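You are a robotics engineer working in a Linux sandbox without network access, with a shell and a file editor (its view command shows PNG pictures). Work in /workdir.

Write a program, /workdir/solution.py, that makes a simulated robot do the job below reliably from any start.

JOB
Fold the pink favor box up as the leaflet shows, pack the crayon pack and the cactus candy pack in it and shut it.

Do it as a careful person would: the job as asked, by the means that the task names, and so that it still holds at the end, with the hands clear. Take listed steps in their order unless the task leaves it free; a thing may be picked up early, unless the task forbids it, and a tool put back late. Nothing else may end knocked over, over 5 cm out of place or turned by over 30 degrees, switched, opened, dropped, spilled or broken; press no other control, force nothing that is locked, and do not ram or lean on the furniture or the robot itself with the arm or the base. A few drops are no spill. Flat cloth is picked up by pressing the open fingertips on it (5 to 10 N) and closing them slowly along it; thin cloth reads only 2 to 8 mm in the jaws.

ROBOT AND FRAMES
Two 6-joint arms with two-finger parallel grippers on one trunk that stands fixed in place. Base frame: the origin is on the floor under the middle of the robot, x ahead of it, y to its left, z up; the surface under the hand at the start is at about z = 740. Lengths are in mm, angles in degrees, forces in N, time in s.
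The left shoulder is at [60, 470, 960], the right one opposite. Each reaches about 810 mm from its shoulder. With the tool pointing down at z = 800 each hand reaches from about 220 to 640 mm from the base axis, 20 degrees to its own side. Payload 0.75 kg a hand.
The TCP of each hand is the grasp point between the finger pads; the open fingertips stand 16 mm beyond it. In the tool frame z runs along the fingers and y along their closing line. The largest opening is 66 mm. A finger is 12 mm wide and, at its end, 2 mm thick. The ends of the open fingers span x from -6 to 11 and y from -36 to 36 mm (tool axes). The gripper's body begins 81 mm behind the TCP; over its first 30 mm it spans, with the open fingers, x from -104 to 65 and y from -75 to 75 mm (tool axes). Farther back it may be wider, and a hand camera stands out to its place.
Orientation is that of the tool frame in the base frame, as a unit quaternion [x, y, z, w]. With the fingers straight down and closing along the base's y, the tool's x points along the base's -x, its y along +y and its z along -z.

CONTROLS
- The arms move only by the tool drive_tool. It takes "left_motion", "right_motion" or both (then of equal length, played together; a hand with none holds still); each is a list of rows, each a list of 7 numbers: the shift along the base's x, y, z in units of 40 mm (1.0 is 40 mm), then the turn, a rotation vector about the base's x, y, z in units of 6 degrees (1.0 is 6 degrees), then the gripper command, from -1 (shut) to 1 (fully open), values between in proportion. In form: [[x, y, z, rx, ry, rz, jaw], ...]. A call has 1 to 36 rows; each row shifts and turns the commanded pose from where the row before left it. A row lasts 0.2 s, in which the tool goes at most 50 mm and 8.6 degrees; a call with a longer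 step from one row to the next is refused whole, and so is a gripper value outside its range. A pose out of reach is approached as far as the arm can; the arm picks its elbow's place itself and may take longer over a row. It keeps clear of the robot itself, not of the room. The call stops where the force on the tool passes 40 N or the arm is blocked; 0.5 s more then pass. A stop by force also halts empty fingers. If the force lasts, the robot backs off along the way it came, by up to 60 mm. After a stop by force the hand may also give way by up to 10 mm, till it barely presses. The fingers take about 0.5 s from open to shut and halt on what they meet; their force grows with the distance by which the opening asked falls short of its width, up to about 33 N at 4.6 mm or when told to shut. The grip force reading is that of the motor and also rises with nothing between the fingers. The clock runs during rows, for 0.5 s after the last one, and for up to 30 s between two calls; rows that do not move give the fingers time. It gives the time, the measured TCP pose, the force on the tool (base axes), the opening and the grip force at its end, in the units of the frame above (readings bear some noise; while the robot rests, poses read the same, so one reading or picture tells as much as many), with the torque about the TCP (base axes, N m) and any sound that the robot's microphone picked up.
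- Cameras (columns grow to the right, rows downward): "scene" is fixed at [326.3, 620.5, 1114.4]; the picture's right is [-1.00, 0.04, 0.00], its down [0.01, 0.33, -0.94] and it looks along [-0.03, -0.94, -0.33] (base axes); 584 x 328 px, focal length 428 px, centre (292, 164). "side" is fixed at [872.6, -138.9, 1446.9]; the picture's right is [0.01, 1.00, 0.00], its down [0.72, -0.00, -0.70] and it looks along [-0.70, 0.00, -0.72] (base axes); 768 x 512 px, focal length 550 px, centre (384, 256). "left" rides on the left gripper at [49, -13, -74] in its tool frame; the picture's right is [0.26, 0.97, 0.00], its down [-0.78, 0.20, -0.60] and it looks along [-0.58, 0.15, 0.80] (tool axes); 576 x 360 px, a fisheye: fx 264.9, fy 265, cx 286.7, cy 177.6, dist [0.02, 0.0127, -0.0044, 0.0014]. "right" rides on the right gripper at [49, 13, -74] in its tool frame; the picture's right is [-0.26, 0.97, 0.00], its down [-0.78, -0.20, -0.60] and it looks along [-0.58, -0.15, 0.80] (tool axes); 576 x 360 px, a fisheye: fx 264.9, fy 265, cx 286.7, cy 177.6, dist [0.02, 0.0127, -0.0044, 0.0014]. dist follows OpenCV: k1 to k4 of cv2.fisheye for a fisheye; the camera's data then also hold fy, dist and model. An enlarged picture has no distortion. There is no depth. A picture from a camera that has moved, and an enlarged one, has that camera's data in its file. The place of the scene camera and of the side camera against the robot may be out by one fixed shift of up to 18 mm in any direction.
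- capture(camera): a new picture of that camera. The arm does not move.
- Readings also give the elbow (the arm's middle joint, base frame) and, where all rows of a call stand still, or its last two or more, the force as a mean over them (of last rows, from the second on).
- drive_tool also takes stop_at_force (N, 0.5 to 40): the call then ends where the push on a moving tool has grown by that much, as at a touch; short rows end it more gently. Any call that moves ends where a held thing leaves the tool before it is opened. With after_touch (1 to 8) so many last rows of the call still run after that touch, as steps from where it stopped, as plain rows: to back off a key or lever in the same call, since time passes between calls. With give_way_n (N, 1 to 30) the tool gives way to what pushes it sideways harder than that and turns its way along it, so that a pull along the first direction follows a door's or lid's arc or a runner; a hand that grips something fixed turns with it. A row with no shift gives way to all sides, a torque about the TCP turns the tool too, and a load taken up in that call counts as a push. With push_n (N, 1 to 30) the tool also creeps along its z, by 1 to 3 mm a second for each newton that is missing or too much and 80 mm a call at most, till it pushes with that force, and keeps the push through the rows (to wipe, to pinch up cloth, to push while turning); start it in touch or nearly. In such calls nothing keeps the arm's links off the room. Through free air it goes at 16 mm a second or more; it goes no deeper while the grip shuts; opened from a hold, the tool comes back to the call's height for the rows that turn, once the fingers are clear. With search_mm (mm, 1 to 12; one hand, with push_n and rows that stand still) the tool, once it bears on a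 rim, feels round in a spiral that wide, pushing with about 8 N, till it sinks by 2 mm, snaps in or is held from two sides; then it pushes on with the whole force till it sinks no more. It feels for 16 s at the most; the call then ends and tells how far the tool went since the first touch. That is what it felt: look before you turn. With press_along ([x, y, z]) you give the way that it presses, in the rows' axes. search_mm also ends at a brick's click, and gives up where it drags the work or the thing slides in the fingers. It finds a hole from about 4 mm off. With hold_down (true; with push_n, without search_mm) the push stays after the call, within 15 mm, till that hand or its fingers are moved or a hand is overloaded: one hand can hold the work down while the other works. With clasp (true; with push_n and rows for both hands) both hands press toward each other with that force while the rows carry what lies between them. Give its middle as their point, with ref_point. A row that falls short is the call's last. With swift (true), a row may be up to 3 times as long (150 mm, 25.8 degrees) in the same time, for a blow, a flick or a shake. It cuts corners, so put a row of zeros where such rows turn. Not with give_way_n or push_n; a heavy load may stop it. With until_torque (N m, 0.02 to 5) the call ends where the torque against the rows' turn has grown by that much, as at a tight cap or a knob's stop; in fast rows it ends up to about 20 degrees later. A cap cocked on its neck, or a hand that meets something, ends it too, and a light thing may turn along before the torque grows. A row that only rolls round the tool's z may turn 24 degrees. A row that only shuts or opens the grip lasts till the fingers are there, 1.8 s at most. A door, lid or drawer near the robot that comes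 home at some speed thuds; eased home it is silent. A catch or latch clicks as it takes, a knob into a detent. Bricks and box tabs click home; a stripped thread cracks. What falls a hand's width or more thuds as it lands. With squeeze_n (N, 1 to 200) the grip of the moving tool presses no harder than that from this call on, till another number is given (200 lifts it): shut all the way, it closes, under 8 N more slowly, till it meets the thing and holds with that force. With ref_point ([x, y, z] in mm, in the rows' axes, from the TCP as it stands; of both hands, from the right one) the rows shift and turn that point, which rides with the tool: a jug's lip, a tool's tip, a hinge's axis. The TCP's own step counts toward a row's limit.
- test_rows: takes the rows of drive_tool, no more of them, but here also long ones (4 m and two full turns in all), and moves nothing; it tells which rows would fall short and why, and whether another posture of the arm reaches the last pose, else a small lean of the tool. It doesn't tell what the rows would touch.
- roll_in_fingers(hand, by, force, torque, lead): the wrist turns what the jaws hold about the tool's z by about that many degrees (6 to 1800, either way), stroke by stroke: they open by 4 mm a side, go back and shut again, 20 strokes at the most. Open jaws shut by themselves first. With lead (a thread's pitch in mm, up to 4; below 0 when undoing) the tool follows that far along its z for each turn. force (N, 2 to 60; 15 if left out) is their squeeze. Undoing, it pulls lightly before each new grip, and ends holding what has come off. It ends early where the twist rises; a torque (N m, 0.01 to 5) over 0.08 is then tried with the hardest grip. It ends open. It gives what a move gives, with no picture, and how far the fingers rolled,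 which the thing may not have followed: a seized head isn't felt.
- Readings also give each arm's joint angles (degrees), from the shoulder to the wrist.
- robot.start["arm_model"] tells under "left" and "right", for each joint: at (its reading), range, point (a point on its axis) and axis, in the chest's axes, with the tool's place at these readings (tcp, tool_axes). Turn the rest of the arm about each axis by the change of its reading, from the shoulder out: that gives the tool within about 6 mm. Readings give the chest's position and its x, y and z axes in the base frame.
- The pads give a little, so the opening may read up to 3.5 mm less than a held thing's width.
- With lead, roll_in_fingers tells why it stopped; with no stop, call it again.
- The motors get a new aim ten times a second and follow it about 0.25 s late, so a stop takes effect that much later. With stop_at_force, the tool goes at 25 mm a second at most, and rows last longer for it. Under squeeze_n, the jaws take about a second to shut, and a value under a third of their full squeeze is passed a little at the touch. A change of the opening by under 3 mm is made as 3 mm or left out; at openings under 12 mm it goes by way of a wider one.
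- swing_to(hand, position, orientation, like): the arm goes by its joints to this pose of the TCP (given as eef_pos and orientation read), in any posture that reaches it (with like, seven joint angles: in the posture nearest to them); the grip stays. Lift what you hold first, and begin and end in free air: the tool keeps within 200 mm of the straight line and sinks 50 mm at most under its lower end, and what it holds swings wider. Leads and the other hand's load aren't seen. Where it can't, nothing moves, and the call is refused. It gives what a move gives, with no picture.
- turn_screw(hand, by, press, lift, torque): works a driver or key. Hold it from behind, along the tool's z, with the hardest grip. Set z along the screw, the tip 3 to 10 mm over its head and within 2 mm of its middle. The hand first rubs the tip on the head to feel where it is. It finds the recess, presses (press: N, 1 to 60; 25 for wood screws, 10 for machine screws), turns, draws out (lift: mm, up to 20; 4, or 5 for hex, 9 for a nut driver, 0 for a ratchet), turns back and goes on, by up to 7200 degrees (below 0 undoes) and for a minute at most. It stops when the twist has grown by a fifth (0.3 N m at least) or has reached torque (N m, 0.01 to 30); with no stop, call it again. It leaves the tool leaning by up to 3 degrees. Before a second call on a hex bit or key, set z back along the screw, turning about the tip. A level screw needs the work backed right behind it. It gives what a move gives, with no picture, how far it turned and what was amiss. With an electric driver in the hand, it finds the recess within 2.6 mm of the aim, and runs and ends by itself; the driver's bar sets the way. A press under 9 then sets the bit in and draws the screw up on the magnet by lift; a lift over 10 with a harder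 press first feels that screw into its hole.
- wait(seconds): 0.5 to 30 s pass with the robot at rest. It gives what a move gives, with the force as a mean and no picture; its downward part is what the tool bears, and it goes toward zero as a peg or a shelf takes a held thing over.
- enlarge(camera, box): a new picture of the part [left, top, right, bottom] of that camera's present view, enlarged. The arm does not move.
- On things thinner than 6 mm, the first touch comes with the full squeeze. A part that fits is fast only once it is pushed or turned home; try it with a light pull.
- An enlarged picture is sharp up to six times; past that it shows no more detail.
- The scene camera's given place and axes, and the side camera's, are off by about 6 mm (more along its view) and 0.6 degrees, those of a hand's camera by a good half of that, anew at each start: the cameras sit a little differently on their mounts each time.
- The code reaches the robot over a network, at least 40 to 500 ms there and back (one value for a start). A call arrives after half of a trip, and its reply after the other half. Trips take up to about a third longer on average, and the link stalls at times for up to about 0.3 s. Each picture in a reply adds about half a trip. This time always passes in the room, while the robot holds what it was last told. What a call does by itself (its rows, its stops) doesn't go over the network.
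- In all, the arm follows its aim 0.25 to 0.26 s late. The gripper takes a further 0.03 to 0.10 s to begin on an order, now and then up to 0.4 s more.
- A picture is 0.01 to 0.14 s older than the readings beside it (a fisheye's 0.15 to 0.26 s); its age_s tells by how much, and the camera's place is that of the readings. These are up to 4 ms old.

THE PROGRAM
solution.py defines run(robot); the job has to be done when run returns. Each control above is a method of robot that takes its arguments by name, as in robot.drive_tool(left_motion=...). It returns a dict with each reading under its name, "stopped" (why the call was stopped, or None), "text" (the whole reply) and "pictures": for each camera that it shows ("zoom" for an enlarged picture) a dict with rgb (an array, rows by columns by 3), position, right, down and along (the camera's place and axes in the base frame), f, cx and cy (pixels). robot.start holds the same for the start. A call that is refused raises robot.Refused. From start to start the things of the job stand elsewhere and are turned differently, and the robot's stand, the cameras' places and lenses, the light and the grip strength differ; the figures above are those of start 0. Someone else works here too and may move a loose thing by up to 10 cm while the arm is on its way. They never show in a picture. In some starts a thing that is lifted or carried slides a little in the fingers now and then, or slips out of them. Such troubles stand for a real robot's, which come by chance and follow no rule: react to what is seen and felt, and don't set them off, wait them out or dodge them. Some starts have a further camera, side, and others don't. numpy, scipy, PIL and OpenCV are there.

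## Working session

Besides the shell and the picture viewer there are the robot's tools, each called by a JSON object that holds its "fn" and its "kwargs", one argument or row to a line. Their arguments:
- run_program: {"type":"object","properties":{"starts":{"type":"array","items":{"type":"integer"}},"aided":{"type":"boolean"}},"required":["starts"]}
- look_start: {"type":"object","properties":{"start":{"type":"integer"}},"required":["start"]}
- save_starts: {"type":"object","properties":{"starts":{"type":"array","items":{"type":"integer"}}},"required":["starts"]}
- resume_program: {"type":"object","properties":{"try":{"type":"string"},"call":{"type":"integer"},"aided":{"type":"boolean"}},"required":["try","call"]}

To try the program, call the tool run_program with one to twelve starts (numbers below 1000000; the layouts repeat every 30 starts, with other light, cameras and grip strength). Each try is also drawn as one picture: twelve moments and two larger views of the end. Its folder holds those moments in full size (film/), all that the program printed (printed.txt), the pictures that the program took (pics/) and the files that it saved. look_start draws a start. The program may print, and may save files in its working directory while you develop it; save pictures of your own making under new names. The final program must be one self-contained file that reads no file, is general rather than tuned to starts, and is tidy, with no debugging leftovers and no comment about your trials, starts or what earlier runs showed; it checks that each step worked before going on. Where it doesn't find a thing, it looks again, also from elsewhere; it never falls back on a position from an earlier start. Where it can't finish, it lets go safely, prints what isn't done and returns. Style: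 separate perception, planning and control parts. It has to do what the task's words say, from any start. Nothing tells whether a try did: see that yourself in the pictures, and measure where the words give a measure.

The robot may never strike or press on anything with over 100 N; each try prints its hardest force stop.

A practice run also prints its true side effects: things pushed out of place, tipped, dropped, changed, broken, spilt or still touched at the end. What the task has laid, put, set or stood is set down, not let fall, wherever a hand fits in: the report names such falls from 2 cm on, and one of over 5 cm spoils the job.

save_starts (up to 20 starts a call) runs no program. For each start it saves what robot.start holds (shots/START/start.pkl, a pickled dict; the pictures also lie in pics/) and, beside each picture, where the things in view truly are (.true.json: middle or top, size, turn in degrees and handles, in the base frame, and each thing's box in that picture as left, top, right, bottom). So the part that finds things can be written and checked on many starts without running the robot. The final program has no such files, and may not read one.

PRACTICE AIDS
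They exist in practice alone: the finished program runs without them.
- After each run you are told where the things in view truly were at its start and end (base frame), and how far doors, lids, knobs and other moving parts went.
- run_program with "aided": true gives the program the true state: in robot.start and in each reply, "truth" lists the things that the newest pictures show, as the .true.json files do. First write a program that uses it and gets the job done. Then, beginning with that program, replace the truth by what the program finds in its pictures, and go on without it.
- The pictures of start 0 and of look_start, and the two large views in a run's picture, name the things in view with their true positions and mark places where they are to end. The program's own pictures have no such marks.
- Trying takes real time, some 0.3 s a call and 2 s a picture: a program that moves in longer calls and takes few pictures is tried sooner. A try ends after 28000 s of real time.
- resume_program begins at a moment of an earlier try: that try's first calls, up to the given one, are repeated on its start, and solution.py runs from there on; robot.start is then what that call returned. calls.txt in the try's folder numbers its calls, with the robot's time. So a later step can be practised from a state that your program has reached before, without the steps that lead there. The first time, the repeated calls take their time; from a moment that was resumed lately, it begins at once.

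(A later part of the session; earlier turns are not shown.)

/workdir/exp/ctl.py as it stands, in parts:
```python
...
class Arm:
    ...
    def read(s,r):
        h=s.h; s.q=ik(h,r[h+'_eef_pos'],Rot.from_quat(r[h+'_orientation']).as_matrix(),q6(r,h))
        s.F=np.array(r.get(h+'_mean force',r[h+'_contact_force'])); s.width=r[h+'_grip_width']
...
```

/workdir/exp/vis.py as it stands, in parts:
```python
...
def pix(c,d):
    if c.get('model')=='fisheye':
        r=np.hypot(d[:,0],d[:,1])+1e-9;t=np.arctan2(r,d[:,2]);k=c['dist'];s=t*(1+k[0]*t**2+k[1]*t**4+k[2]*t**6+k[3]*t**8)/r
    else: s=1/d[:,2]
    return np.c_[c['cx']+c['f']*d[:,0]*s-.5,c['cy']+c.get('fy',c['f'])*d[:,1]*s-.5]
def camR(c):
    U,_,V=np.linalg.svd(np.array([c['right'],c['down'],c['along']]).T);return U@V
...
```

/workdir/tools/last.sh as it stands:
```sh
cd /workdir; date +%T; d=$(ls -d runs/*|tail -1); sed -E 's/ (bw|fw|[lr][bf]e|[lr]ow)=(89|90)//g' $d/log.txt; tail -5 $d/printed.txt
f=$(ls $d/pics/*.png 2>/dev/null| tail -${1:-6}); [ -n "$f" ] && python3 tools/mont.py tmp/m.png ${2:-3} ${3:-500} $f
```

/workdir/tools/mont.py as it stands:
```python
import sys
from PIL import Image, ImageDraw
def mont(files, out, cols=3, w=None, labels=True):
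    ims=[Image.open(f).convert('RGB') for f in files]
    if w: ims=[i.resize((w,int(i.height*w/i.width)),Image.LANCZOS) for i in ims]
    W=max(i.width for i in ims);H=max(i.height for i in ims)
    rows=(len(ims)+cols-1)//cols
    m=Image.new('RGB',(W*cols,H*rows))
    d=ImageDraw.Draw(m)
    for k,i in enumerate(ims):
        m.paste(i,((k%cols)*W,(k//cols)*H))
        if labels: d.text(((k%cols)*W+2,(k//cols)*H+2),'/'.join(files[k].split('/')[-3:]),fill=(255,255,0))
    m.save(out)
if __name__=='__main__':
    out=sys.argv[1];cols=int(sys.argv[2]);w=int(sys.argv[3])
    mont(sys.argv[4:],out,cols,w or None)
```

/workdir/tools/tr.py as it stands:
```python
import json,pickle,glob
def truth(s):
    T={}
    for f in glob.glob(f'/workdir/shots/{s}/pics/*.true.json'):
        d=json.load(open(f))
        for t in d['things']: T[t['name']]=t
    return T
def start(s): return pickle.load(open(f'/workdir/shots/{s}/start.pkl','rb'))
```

```bash
sh /workdir/tools/last.sh 4 4 380
```

```text
18:57:55
     393,9,741,1,0 bw=91 liw=90 llw=172 lwt=89 l=47 riw=93 rlw=103 rwt=86
#185 over r -23,14,162 e -2,-1,-2 F 11,17,1 w 65.5
     393,9,741,1,0 bw=91 liw=90 llw=172 lwt=89 l=47 riw=93 rlw=103 rwt=86
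#186 sweep r -31,14,147 e -1,-1,13 F 8,11,6 w 65.2
     394,10,741,0,0 bw=91 liw=90 llw=172 lwt=89 l=51 riw=93 rlw=103 rwt=86 tf=14
#187 sweep r -31,14,112 e -3,-1,8 F 3,4,8 w 65.5
     394,10,741,0,0 bw=91 liw=90 llw=172 lwt=89 l=52 riw=93 rlw=103 rwt=86 tf=69
#188 sweep r -26,14,86 e -8,-1,2 F -9,-12,4 w 66.1
     396,10,742,1,0 bw=91 liw=90 llw=172 lwt=89 l=52 riw=93 rlw=103 rwt=86 tf=95
#189 sweep r -3,14,82 e -15,-1,-7 F -15,-15,-2 w 66.1
     400,11,743,3,1 bw=91 liw=90 llw=172 lwt=89 l=50 riw=93 rlw=103 rwt=86 tf=116
     400,11,743,3,1 bw=91 liw=90 llw=172 lwt=89 l=50 riw=93 rlw=103 rwt=86 tf=116
SAVED swept call 190
#191 lower r -5,12,73 e -7,-3,-5 F 8,13,-3 w 66.1
#191 lower l -3,50,95 e 6,2,3 F 7,-2,6 w 5.5
     404,14,742,6,0 bw=91 liw=90 llw=172 lwt=89 l=55 riw=93 rlw=103 rwt=86 tf=114
#192 lower r -12,11,66 e -4,-4,-2 F 8,13,-1 w 66.1
#192 lower l -11,49,83 e 3,1,2 F 5,-1,4 w 5.5
     403,13,741,6,0 bw=91 liw=90 llw=172 lwt=89 l=66 riw=93 rlw=103 rwt=86 tf=108
     403,14,741,6,0 bw=91 liw=90 llw=172 lwt=89 l=66 riw=93 rlw=103 rwt=86 tf=108
SAVED tucked call 193
#194 onlid r -33,-2,93 e -3,-2,7 F 2,1,9 w 0.0
     401,13,741,6,0 bw=91 liw=90 llw=172 lwt=89 l=67 riw=93 rlw=103 rwt=86 tf=103
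#195 rel l -39,121,93 e 1,-2,2 F 4,-4,-10 w 16.2
     401,14,741,6,0 liw=90 llw=103 lwt=89 l=70 riw=93 rlw=103 rwt=86 tf=102
#196 down r -32,-1,58 e -2,-1,-2 F -6,-6,4 w 0.0
     403,14,741,5,0 bw=91 liw=90 llw=103 lwt=89 l=87 riw=93 rlw=103 rwt=86 tf=92
#197 press r -32,-2,52 e -2,-2,-8 F 1,3,14 w 0.0
     403,14,741,5,0 bw=91 liw=90 llw=103 lwt=89 l=91 riw=93 rlw=103 rwt=86 tf=88
#198 off r -34,-132,156 e -4,-2,-4 F 11,11,-1 w 0.0
     402,12,741,5,0 liw=90 llw=103 lwt=89 l=91 riw=93 rlw=103 rwt=86 tf=88
     402,12,741,5,0 liw=90 llw=103 lwt=89 l=91 riw=93 rlw=103 rwt=86 tf=88
SAVED shut call 199
     402,12,741,5,0 liw=90 llw=103 lwt=89 l=91 riw=93 rlw=103 rwt=86 tf=88
```

View /workdir/tmp/m.png

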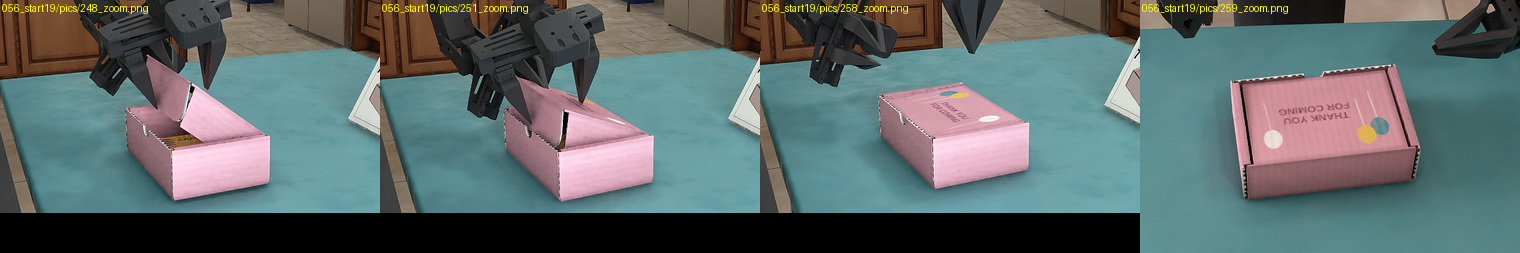

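```bash
cd /workdir
cat tmp/cal.py tmp/cal2.py; python3 tmp/cal2.py | tail -30; cat shots/3/pics/000_left.json; ls shots/3/pics; ls -d runs/00*; for d in runs/00*; do ls $d/pics | wc -l; done
```

```text
import sys,pickle; sys.path.insert(0,'exp')
from kin import *; from vis import *
np.set_printoptions(precision=1, suppress=True, linewidth=200)
st,log=pickle.load(open('runs/004_start19/log.pkl','rb'))
Rb=Rz(-20.5);cb=np.array([346,-61.7,0]);res=[];ims=[]
for e in log:
    if 'pic' not in e: continue
    c=e['pic'];h=e['h'];r=e['r'];px=edge_points(c['rgb']);d=rays(c,px)@camR(c).T;tcp=np.array(r[h+'_eef_pos'])
    ok=d[:,2]<-.3;d=d[ok];px=px[ok]
    def f(x):
        Q=Rot.from_rotvec(x[3:],degrees=True);o=tcp+x[:3]+Q.apply(c['position']-tcp);dd=Q.apply(d);t=(742.7-o[2])/dd[:,2]
        P=o+dd*t[:,None];return sdf(((P-cb)@Rb)[:,:2])*(-dd[:,2])**.5*250/t
    x=np.zeros(6)
    for sc in (15,5,1.5,.6): s=least_squares(lambda x:np.r_[f(x),x/[4,4,4,2,2,2]*sc*.3],x,loss='cauchy',f_scale=sc);x=s.x
    rr=f(x);sd=np.sqrt(np.diag(np.linalg.inv(s.jac.T@s.jac)))
    res.append((h,q6(r,h),x,sd,np.median(np.abs(rr)),r))
    if len(res)%2: print(h[0],np.round(q6(r,h)),x,len(d),np.median(np.abs(rr)).round(2),sd[:3].max().round(1))
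    im=c['rgb'].copy();Q=Rot.from_rotvec(x[3:],degrees=True);o=tcp+x[:3]+Q.apply(c['position']-tcp)
    O=np.concatenate([np.linspace(a,b,6) for a,b in zip(OUTLINE,np.roll(OUTLINE,-1,0))])
    p=pix(c,(np.c_[O,np.full(len(O),742.7)]@Rb.T+cb-o)@(Q.as_matrix()@camR(c)))
    cv2.polylines(im,[np.round(p).astype('i4')],True,(255,255,0));ims.append(im)
pickle.dump(res,open('tmp/cal.pkl','wb'))
cv2.imwrite('tmp/m.png',np.vstack([np.hstack(ims[i:i+18:6]) for i in (0,28)])[...,::-1])
import sys,pickle; sys.path.insert(0,'exp')
from kin import *; from vis import *
np.set_printoptions(precision=2, suppress=True, linewidth=200)
res=pickle.load(open('tmp/cal.pkl','rb'))
def grav(h,q):
    p,R,ax,pts=fk(h,q,True)
    ms=[(.8,(pts[1]+pts[2]*2)/3,2),(.7,(pts[2]+pts[3])/2,3),(.8,pts[3]+R[:,2]*85,5)]
    t=np.zeros(6)
    for m,c,n in ms: t[:n]+=np.einsum('ij,ij->i',ax[:n],np.cross((c-pts[:n])/1000,[0,0,-9.81*m]))
    return t
for h in ('left','right'):
    D=[]
    for hh,q,x,sd,m,r in res:
        if hh!=h or m>.5 or sd[:3].max()>.6: continue
        p=np.array(r[h+'_eef_pos']);R=Rot.from_quat(r[h+'_orientation']).as_matrix()
        D.append((ik(h,p,R,q),p+x[:3],Rot.from_rotvec(x[3:],degrees=True).as_matrix()@R))
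    def f(z,show=False):
        o=[]
        for q,p,R in D:
            g=grav(h,q);qq=q+z[:6]+np.r_[0,z[6:10],0]*g+np.r_[0,0,0,z[16:18],0]*np.tanh(g/.05)
            pp,RR=fk(h,qq);pp=pp+RR@z[10:13];RR=RR@Rot.from_rotvec(z[13:16],degrees=True).as_matrix()
            o.append(np.r_[p-pp,4*Rot.from_matrix(R@RR.T).as_rotvec(degrees=True)])
            if show: print(np.round(q),np.degrees(np.linalg.solve(jac(h,q),o[-1]/np.r_[[1000]*3,[4*57.3]*3])),o[-1][:3])
        return np.array(o)
    s=least_squares(lambda z:np.r_[f(z).ravel(),z/np.r_[[3]*6,[3]*4,[3]*3,[.4]*3,1,1]],np.zeros(18))
    print(h,len(D),s.x,f(s.x).std(0))
    if h=='right': f(s.x,True)
left 28 [ 0.43  0.95 -1.45 -1.69  1.03  4.14  0.07  0.16 -0.34 -1.37  0.29  0.43 -2.32 -0.29 -0.1  -0.07 -0.13  0.06] [0.82 1.28 1.74 1.44 1.05 0.57]
right 28 [ 0.08  1.89 -2.27 -1.73  3.71  2.49 -0.07  0.1  -0.9  -0.2  -1.15 -2.    0.28 -0.16  0.06  0.04  0.23 -0.02] [0.91 2.24 0.92 1.51 0.68 0.55]
[ 37.   8. 115.  27.  38.  14.] [ 0.12  0.23 -0.84 -0.5   0.92  0.94] [0.54 1.75 1.79]
[ 39.   1. 116.  25.  38.  16.] [ 0.02  0.23 -0.4   0.1   0.24  0.15] [0.69 1.37 0.53]
[52. 33. 61.  3. 92. 23.] [ 0.86  2.83 -4.91 -0.69  3.22  1.24] [0.64 8.88 0.53]
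[53. 27. 72.  1. 82. 26.] [-0.12  0.38 -0.48  0.14  0.24 -0.41] [ 1.12  0.66 -0.67]
[ 23.  22. 101.  52.  70.  -6.] [ 0.37 -0.21  0.1  -0.2  -0.41  0.51] [-1.07  1.63  0.18]
[ 25.  20. 102.  53.  70.  -6.] [ 0.29 -0.08 -0.05 -0.24 -0.25  0.55] [-0.56  1.25 -0.02]
[ 21.  20. 102.  51.  67. -31.] [ 0.39 -0.14  0.26 -0.   -0.52  0.33] [-1.41  1.93 -0.68]
[ 13.  23. 104.  53.  70. -40.] [ 0.63 -0.16  0.09  0.06 -0.57  0.68] [-1.04  3.81  0.11]
[ 40.  22.  86.  33.  65. -70.] [ 0.17  0.55 -0.79 -0.25  0.38  0.77] [ 0.71  2.   -0.78]
[ 44.  24.  81.  35.  66. -68.] [-0.01  0.51 -0.66 -0.12  0.38  0.45] [ 1.15  0.99 -1.03]
[ 44.  33.  83.   5.  72. -50.] [-0.25 -0.26  0.27  0.33 -0.15 -0.56] [ 0.33 -0.94  0.93]
[ 43.  28. 100.   6.  57. -51.] [-0.29 -0.24  0.27  0.36 -0.13 -0.59] [ 0.31 -1.17  0.74]
[ 42.  27.  94.  14.  64. -28.] [-0.18 -0.3   0.48  0.32 -0.33 -0.52] [-0.36 -1.03  0.34]
[ 42.  27.  96.  12.  58. -26.] [-0.16 -0.33  0.52  0.34 -0.36 -0.55] [-0.59 -1.    0.42]
[  27.   24.  112.   66.   49. -110.] [-0.11  0.5  -0.95 -1.07  0.54  1.17] [ 2.2   0.1  -0.65]
[ 29.  23. 108.  55.  54. -98.] [-0.08  0.32 -0.42 -0.29  0.29  0.43] [ 1.07 -0.05 -0.77]
[ 43.   9. 104.  14.  69. -21.] [-0.3  -0.24  0.71  0.42 -0.62 -0.8 ] [-0.32 -1.45 -1.55]
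[ 45.  11. 100.  12.  71. -19.] [-0.36 -0.28  0.76  0.42 -0.67 -0.85] [-0.01 -1.76 -1.5 ]
[57. 37. 79.  5. 73. 61.] [-0.32  0.01 -0.29  0.14  0.47 -0.55] [ 1.84 -1.04  1.42]
[58. 38. 79.  6. 76. 62.] [-0.3  -0.06 -0.14  0.08  0.4  -0.49] [ 1.66 -1.33  1.36]
[45. 21. 89. 29. 76. -5.] [-0.28 -0.32  0.59  0.11 -0.27 -0.51] [ 0.45 -2.24 -0.29]
[45. 18. 90. 25. 80. -4.] [-0.25 -0.45  0.89  0.11 -0.57 -0.64] [-0.12 -2.42 -1.  ]
[47. 18. 96. 21. 67. 32.] [-0.29 -0.06  0.03  0.08  0.15 -0.38] [ 1.15 -1.45  0.39]
[51. 22. 92. 21. 69. 34.] [-0.33 -0.04 -0.03  0.05  0.29 -0.33] [ 1.46 -1.69  0.57]
[ 42.  25. 102.  18.  65.  -6.] [-0.1  -0.29  0.22 -0.03 -0.05 -0.14] [ 0.11 -0.97  1.1 ]
[ 37.  24. 105.  21.  62. -13.] [-0.03 -0.31  0.24 -0.02 -0.06 -0.06] [-0.34 -0.6   1.17]
[42. 28. 96. 15. 51. 27.] [-0.03 -0.12 -0.08  0.16  0.33 -0.14] [-0.46  0.09  1.36]
[38. 27. 98. 21. 51. 16.] [ 0.04 -0.08 -0.06  0.07  0.17 -0.01] [-0.42  0.49  0.99]
{"position": [291.8, 88.4, 1078.0], "right": [-0.2567, 0.9664, 0.0129], "down": [0.7817, 0.1998, 0.5909], "along": [0.5684, 0.1618, -0.8067], "f": 264.9, "cx": 286.7, "cy": 177.6, "fy": 265.0, "dist": [0.02, 0.0127, -0.0044, 0.0014], "model": "fisheye", "age_s": 0.215}000_left.json
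000_left.png
000_left.true.json
000_right.json
000_right.png
000_right.true.json
000_scene.json
000_scene.png
000_scene.true.json
000_side.json
000_side.png
000_side.true.json
runs/002_start0
runs/003_start0
runs/004_start19
runs/005_start19
runs/006_start19
runs/007_start19
runs/008_start19
runs/009_start19
26
24
136
22
16
16
16
8
```

```bash
cd /workdir; python3 tools/mont.py tmp/m.png 4 440 $(for s in 1 2 5 7 9 12 14 17; do echo shots/$s/pics/000_left.png shots/$s/pics/000_scene.png; done)
```

```text
(no output)
```

View /workdir/tmp/m.png

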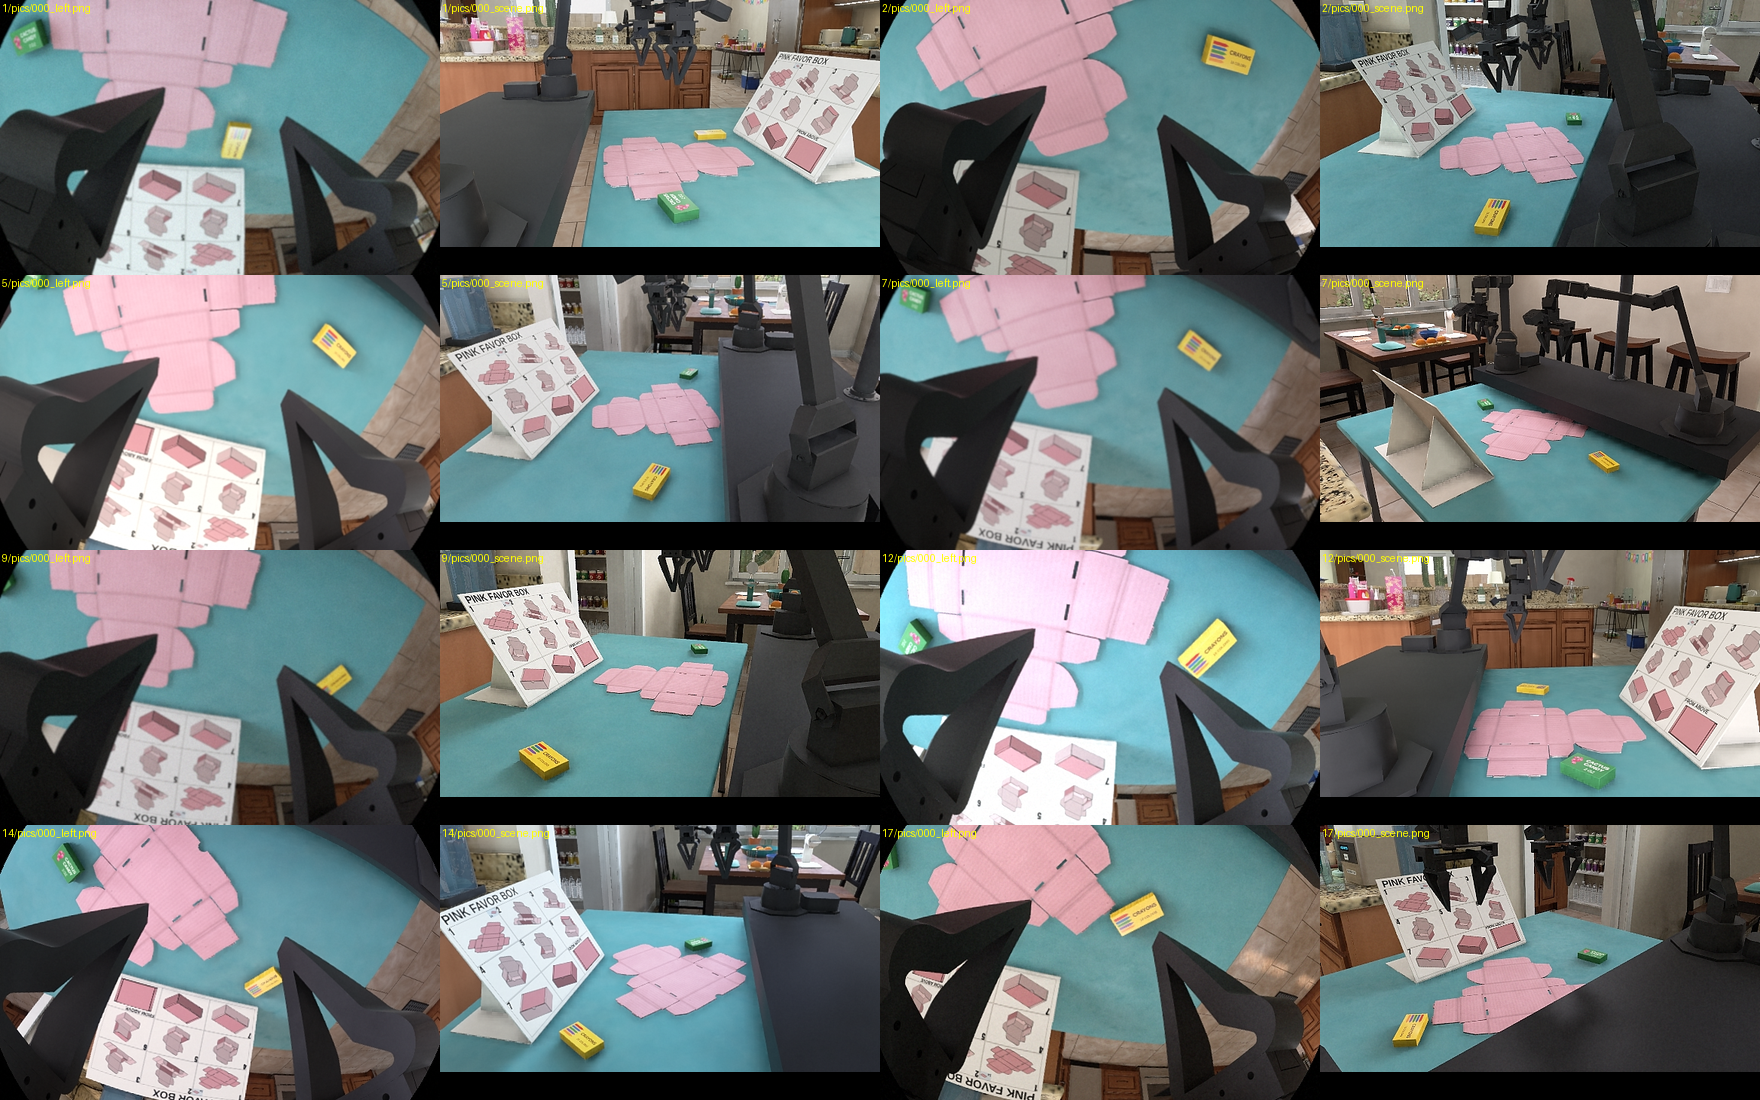

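```bash
mkdir -p /workdir/src; cd /workdir; cat > src/a_geometry.py <<'E'
"""Fold the pink favor box, pack the crayons and the candy in it and shut it.

Parts: geometry (arms and box), perception (pictures to poses), control (poses to
rows) and planning (the steps of the job). Units: mm, degrees, N, s.
"""
import cv2
import numpy as np
from scipy.ndimage import map_coordinates
from scipy.spatial import cKDTree
from scipy.spatial.transform import Rotation

# =============================================================================
# Geometry
# =============================================================================

SIDE = {"left": 1, "right": -1}
OTHER = {"left": "right", "right": "left"}
TABLE = 740.0
UP = np.array([0.0, 0.0, 1.0])

UPPER_ARM = np.array([60.0, 0.0, 300.0])
FOREARM = 300.0
TIP = 16.0  # from the TCP to the fingertips
HAND = 199.7 + TIP  # from the wrist to the fingertips
JOINT_LOW = np.array([-175, -104, 2, -175, -105, -175])
JOINT_HIGH = np.array([175, 70, 178, 175, 126, 175])
OPEN = 66.0


def cos(angle):
    return np.cos(np.radians(angle))


def sin(angle):
    return np.sin(np.radians(angle))


def unit(vectors):
    return vectors / (np.linalg.norm(vectors, axis=-1, keepdims=True) + 1e-12)


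def rot_y(angle):
    c, s = cos(angle), sin(angle)
    return np.array([[c, 0, s], [0, 1, 0], [-s, 0, c]])


def rot_z(angle):
    c, s = cos(angle), sin(angle)
    return np.array([[c, -s, 0], [s, c, 0], [0, 0, 1]])


def rotation(vector):
    return Rotation.from_rotvec(vector, degrees=True).as_matrix()


def rotation_vector(matrix):
    return Rotation.from_matrix(matrix).as_rotvec(degrees=True)


def shoulder(hand):
    return np.array([60.0, 470.0 * SIDE[hand], 960.0])


def arm_chain(hand, joints):
    """Fingertip position, tool axes, joint axes and joint places at these joint angles."""
    s = -SIDE[hand]
    base = rot_z(s * joints[0])
    upper = base @ rot_y(joints[1])
    fore = upper @ rot_y(joints[2])
    roll = fore @ rot_z(s * joints[3])
    pitch = roll @ rot_y(joints[4])
    tool = pitch @ rot_z(s * joints[5])
    root = shoulder(hand)
    elbow = root + upper @ UPPER_ARM
    wrist = elbow + fore[:, 2] * FOREARM
    axes = np.array([s * UP, base[:, 1], base[:, 1], s * fore[:, 2], roll[:, 1], s * tool[:, 2]])
    return wrist + tool[:, 2] * HAND, tool, axes, np.array([root, root, elbow, wrist, wrist, wrist])


def arm_joints(hand, tip, tool, like=None):
    """Joint angles for a fingertip pose: nearest to `like`, or else with the wrist bent down."""
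    s = -SIDE[hand]
    wrist = tip - tool[:, 2] * HAND - shoulder(hand)
    reach, upper = np.linalg.norm(wrist), np.linalg.norm(UPPER_ARM)
    kink = np.degrees(np.arctan2(UPPER_ARM[0], UPPER_ARM[2]))
    at_shoulder, at_elbow = np.degrees(np.arccos(np.clip([
        (upper ** 2 + reach ** 2 - FOREARM ** 2) / (2 * upper * reach),
        (reach ** 2 - upper ** 2 - FOREARM ** 2) / (2 * upper * FOREARM)], -1, 1)))
    heading = np.degrees(np.arctan2(wrist[1], wrist[0]))
    lift = np.degrees(np.arctan2(np.hypot(*wrist[:2]), wrist[2])) - at_shoulder - kink
    bend = at_elbow + kink
    m = (rot_z(heading) @ rot_y(lift + bend)).T @ tool
    options = [np.r_[s * heading, lift, bend, np.degrees([
        s * np.arctan2(f * m[1, 2], f * m[0, 2]),
        f * np.arccos(np.clip(m[2, 2], -1, 1)),
        s * np.arctan2(f * m[2, 1], -f * m[2, 0])])] for f in (1, -1)]
    return options[0] if like is None else min(options, key=lambda q: np.abs(q - like).sum())


def gravity_torque(hand, joints):
    """Rough torque (N m) that the arm's weight puts on each joint."""
    _, tool, axes, places = arm_chain(hand, joints)
    torque = np.zeros(6)
    for mass, centre, n in ((0.8, (places[1] + 2 * places[2]) / 3, 2),
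                            (0.7, (places[2] + places[3]) / 2, 3),
                            (0.8, places[3] + 85 * tool[:, 2], 5)):
        lever = (centre - places[:n]) / 1000
        torque[:n] += 9.81 * mass * (axes[:n, 1] * lever[:, 0] - axes[:n, 0] * lever[:, 1])
    return torque


# The box frame has its origin under the floor's middle, u toward the lid and v to the left.
HALF_CARD = 1.4
FLOOR_U, FLOOR_V, WALL = 56.5, 88.3, 55.0


def cut_blank():
    """Panel name -> parent, hinge place and heading in the parent, outline (along, across)."""
    def mirrored(half):
        return half + [(a, -b) for a, b in half[::-1]]

    ear = [(0, 2.5), (48.2, 2.5), (52, 6.5), (52, 36.1), (27, 50.3), (0, 51.9)]
    wing = [(0, 1.4), (8.1, 3), (15.2, 6.6), (23.6, 13.7), (30.8, 21.9), (38.2, 33.2),
            (46, 46.7), (46, 85.1), (0, 102)]
    inner = [(0, 53.3), (52.4, 50.7), (52.4, 41), (55.4, 38.5), (55.4, 20.8), (52.4, 17.8)]
    front = [(0, 85), (54.2, 85), (54.2, 10.5), (49, 9.1), (45.2, 5.3), (43.8, 0.1)]
    tuck = [(0, 72.2), (26, 72.2), (33.2, 71), (40.8, 65.8), (45.4, 58.7), (46.9, 51)]
    panels = {
        "floor": (None, (0, 0), 0, mirrored([(-FLOOR_U, FLOOR_V), (FLOOR_U, FLOOR_V)])),
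        "front": ("floor", (-FLOOR_U, 0), 180, mirrored(front)),
        "back": ("floor", (FLOOR_U, 0), 0, mirrored([(0, 85), (55.1, 85)])),
        "lid": ("back", (55.1, 0), 0, mirrored([(0, 77.3), (109.4, 77.3)])),
        "tuck": ("lid", (109.4, 0), 0, mirrored(tuck))}
    for side, s in SIDE.items():
        panels.update({
            f"{side} front ear": ("front", (0, -85 * s), -90 * s, [(a, s * b) for a, b in ear]),
            f"{side} back ear": ("back", (0, 85 * s), 90 * s, [(a, -s * b) for a, b in ear]),
            f"{side} outer": ("floor", (0, FLOOR_V * s), 90 * s, mirrored([(0, 57.6), (WALL, 57.6)])),
            f"{side} top": (f"{side} outer", (WALL, 0), 0, mirrored([(0, 53.6), (6.8, 53.3)])),
            f"{side} inner": (f"{side} top", (6.8, 0), 0, mirrored(inner)),
            f"{side} wing": ("lid", (0, 76.6 * s), 90 * s, [(a, -s * b) for a, b in wing])})
    return panels


PANELS = cut_blank()
HINGES = list(PANELS)[1:]


def panel_frames(angles, origin=np.zeros(3), axes=np.eye(3)):
    """Origin and axes (along, across, inward normal) of each panel at these fold angles."""
    frames = {"floor": (origin + HALF_CARD * axes[:, 2], axes)}
    for name in HINGES:
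        parent, place, heading, _ = PANELS[name]
        point, turn = frames[parent]
        frames[name] = (point + turn[:, :2] @ place, turn @ rot_z(heading) @ rot_y(-angles.get(name, 0)))
    return frames


def outer_face(name, along, across, angles, gap=0.0):
    """Point (box frame) that lies `gap` off the outer face of a panel."""
    point, axes = panel_frames(angles)[name]
    return point + axes @ [along, across, -HALF_CARD - gap]


# Pack name -> the hand on its side, length, width, height.
PACKS = {"crayon pack": ("left", 92.0, 46.0, 18.0), "candy pack": ("right", 80.0, 50.0, 20.0)}
E
cat > tmp/t1.py <<'E'
exec(open('src/a_geometry.py').read()); exec(open('tools/tr.py').read())
np.set_printoptions(precision=1,suppress=True,linewidth=200)
for s in range(20):
    r=start(s);T=truth(s);o=''
    for h in SIDE:
        q=np.delete(r[h+'_joint angles'],2);p,R,_,_=arm_chain(h,q);c=r['pictures'][h];Rr=Rotation.from_quat(r[h+'_orientation']).as_matrix()
        o+=f" {np.linalg.norm(p-TIP*R[:,2]-r[h+'_eef_pos']):.1f} {(np.array(c['position'])-r[h+'_eef_pos'])@Rr} f{c['f']:.0f} {c['rgb'].shape[1]}"
    g=lambda n:'%d,%d,%d'%(*T[n]['centre'][:2],T[n]['yaw']+90*(n[0]=='p')) if n in T else '-'
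    print(s,o,np.round(r['pictures']['scene']['position']),g('pink favor box'),g('crayon pack'),g('cactus candy pack'))
print(r['pictures']['left'].keys())
E
python3 tmp/t1.py
```

```text
0  0.5 [ 48.3 -14.6 -74. ] f265 576 0.7 [ 48.7  12.1 -73.4] f265 576 [ 326.  620. 1114.] 247,-71,-2 419,97,40 391,-376,-105
1  0.7 [ 49.6 -13.6 -74.1] f265 576 0.6 [ 48.9  12.9 -73.5] f265 576 [ 285. -806. 1067.] 344,13,3 562,202,3 380,-244,105
2  0.5 [ 47.8 -15.  -73.6] f265 576 0.8 [ 48.7  12.1 -73.2] f265 576 [  83.  826. 1149.] 374,-34,34 342,319,99 313,-283,107
3  0.6 [ 47.6 -14.6 -74. ] f265 576 0.4 [ 48.7  12.2 -73. ] f265 576 [ 786.  600. 1156.] 248,-17,-28 398,281,-63 372,-267,-132
4  0.7 [ 50.  -11.8 -73.8] f265 576 0.6 [ 48.8  13.6 -73.3] f265 576 [ 268. -845. 1048.] 334,-37,-26 536,320,-110 477,-335,61
5  0.7 [ 48.3 -11.8 -74.2] f265 576 0.5 [ 48.3  13.3 -73.5] f265 576 [ 231.  821. 1196.] 315,-23,20 329,336,74 297,-321,70
6  0.4 [ 46.8 -12.9 -74.1] f265 576 0.5 [ 47.5  12.  -72.6] f265 576 [ 862.  455. 1255.] 281,-145,14 309,192,128 394,-356,-167
7  0.5 [ 46.6 -13.1 -73.9] f265 576 0.4 [ 47.8  12.5 -73.6] f265 576 [1056.  818. 1309.] 261,-60,26 303,301,75 294,-336,73
8  1.0 [ 47.4 -11.5 -73.9] f265 576 0.5 [ 48.2  13.2 -73.3] f265 576 [ 203. -712. 1100.] 369,68,-12 511,283,101 537,-167,69
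9  1.0 [ 48.8 -14.7 -74.2] f265 576 0.3 [ 48.9  12.3 -73.5] f265 576 [ 157.  816. 1092.] 350,-109,2 504,360,153 386,-477,114
10  0.7 [ 49.1 -11.  -73.8] f265 576 0.4 [ 48.2  13.7 -73.2] f265 576 [  94.  713. 1237.] 332,-176,-10 406,276,-173 527,-366,71
11  0.5 [ 46.7 -12.4 -73.9] f265 576 0.6 [ 47.8  12.6 -72.9] f265 576 [ 173.  800. 1136.] 290,-46,23 391,306,-129 458,-387,70
12  0.4 [ 48.5 -11.7 -73.9] f265 576 0.5 [ 48.2  13.4 -73.6] f265 576 [ 267. -859. 1049.] 289,-124,-5 339,176,153 393,-337,-49
13  0.2 [ 48.  -14.  -74.1] f265 576 0.6 [ 48.5  12.5 -73.6] f265 576 [  90. -763. 1096.] 367,-9,0 596,360,-68 293,-302,-113
14  0.8 [ 47.1 -12.5 -73.8] f265 576 0.3 [ 47.6  12.9 -73.3] f265 576 [ 277.  741. 1199.] 350,-52,-39 540,237,146 335,-287,41
15  0.4 [ 47.3 -13.6 -73.9] f265 576 0.3 [ 48.   12.2 -73.4] f265 576 [ 246.  851. 1178.] 387,31,26 362,348,52 468,-226,151
16  0.7 [ 48.7 -14.6 -73.8] f265 576 0.6 [ 49.2  12.2 -73.4] f265 576 [ 168. -713. 1120.] 329,38,19 374,352,144 377,-245,93
17  0.7 [ 49.2 -14.3 -73.5] f265 576 0.1 [ 49.5  12.5 -73.1] f265 576 [-208.  482. 1180.] 339,-15,-33 413,227,138 372,-355,-174
18  0.6 [ 49.1 -11.3 -73.8] f265 576 0.1 [ 48.7  13.8 -73.1] f265 576 [ 266.  833. 1120.] 353,-13,8 387,340,-47 365,-290,-142
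19  0.3 [ 47.  -13.1 -73.7] f265 576 0.6 [ 47.7  12.2 -73.5] f265 576 [ 123. -789. 1078.] 346,-62,-20 344,274,87 588,-273,172
dict_keys(['position', 'right', 'down', 'along', 'f', 'cx', 'cy', 'fy', 'dist', 'model', 'age_s', 'rgb'])
```

```bash
cd /workdir; cat > tmp/t2.py <<'E'
exec(open('src/a_geometry.py').read()); exec(open('tools/tr.py').read()); exec(open('exp/vis.py').read())
ims=[]
for s in (2,5,9,12,17):
  row=[]
  for h in SIDE:
    r=start(s);c=r['pictures'][h];R=Rotation.from_quat(r[h+'_orientation']).as_matrix();p=np.array(r[h+'_eef_pos'])+16*R[:,2]
    im=cv2.resize(c['rgb'],None,fx=3,fy=3,interpolation=cv2.INTER_CUBIC)
    for k in (1,-1):
        V=np.array([(x,k*(33+y),z) for z,xs,ys in ((0,(-2,8),(0,2)),(-20,(-9.6,13.5),(2.8,10))) for x in xs for y in ys])
        px=(pix(c,(V@R.T+p-c['position'])@camR(c))+.5)*3-.5
        cv2.polylines(im,[cv2.convexHull(np.round(px).astype('i4'))],True,(255,255,0))
        u,v=px[:4].mean(0).astype(int); row.append(im[v-70:v+110,u-120:u+120].copy())
  ims.append(np.hstack(row))
cv2.imwrite('tmp/m.png',np.vstack(ims)[...,::-1])
E
python3 tmp/t2.py
```

```text
(no output)
```

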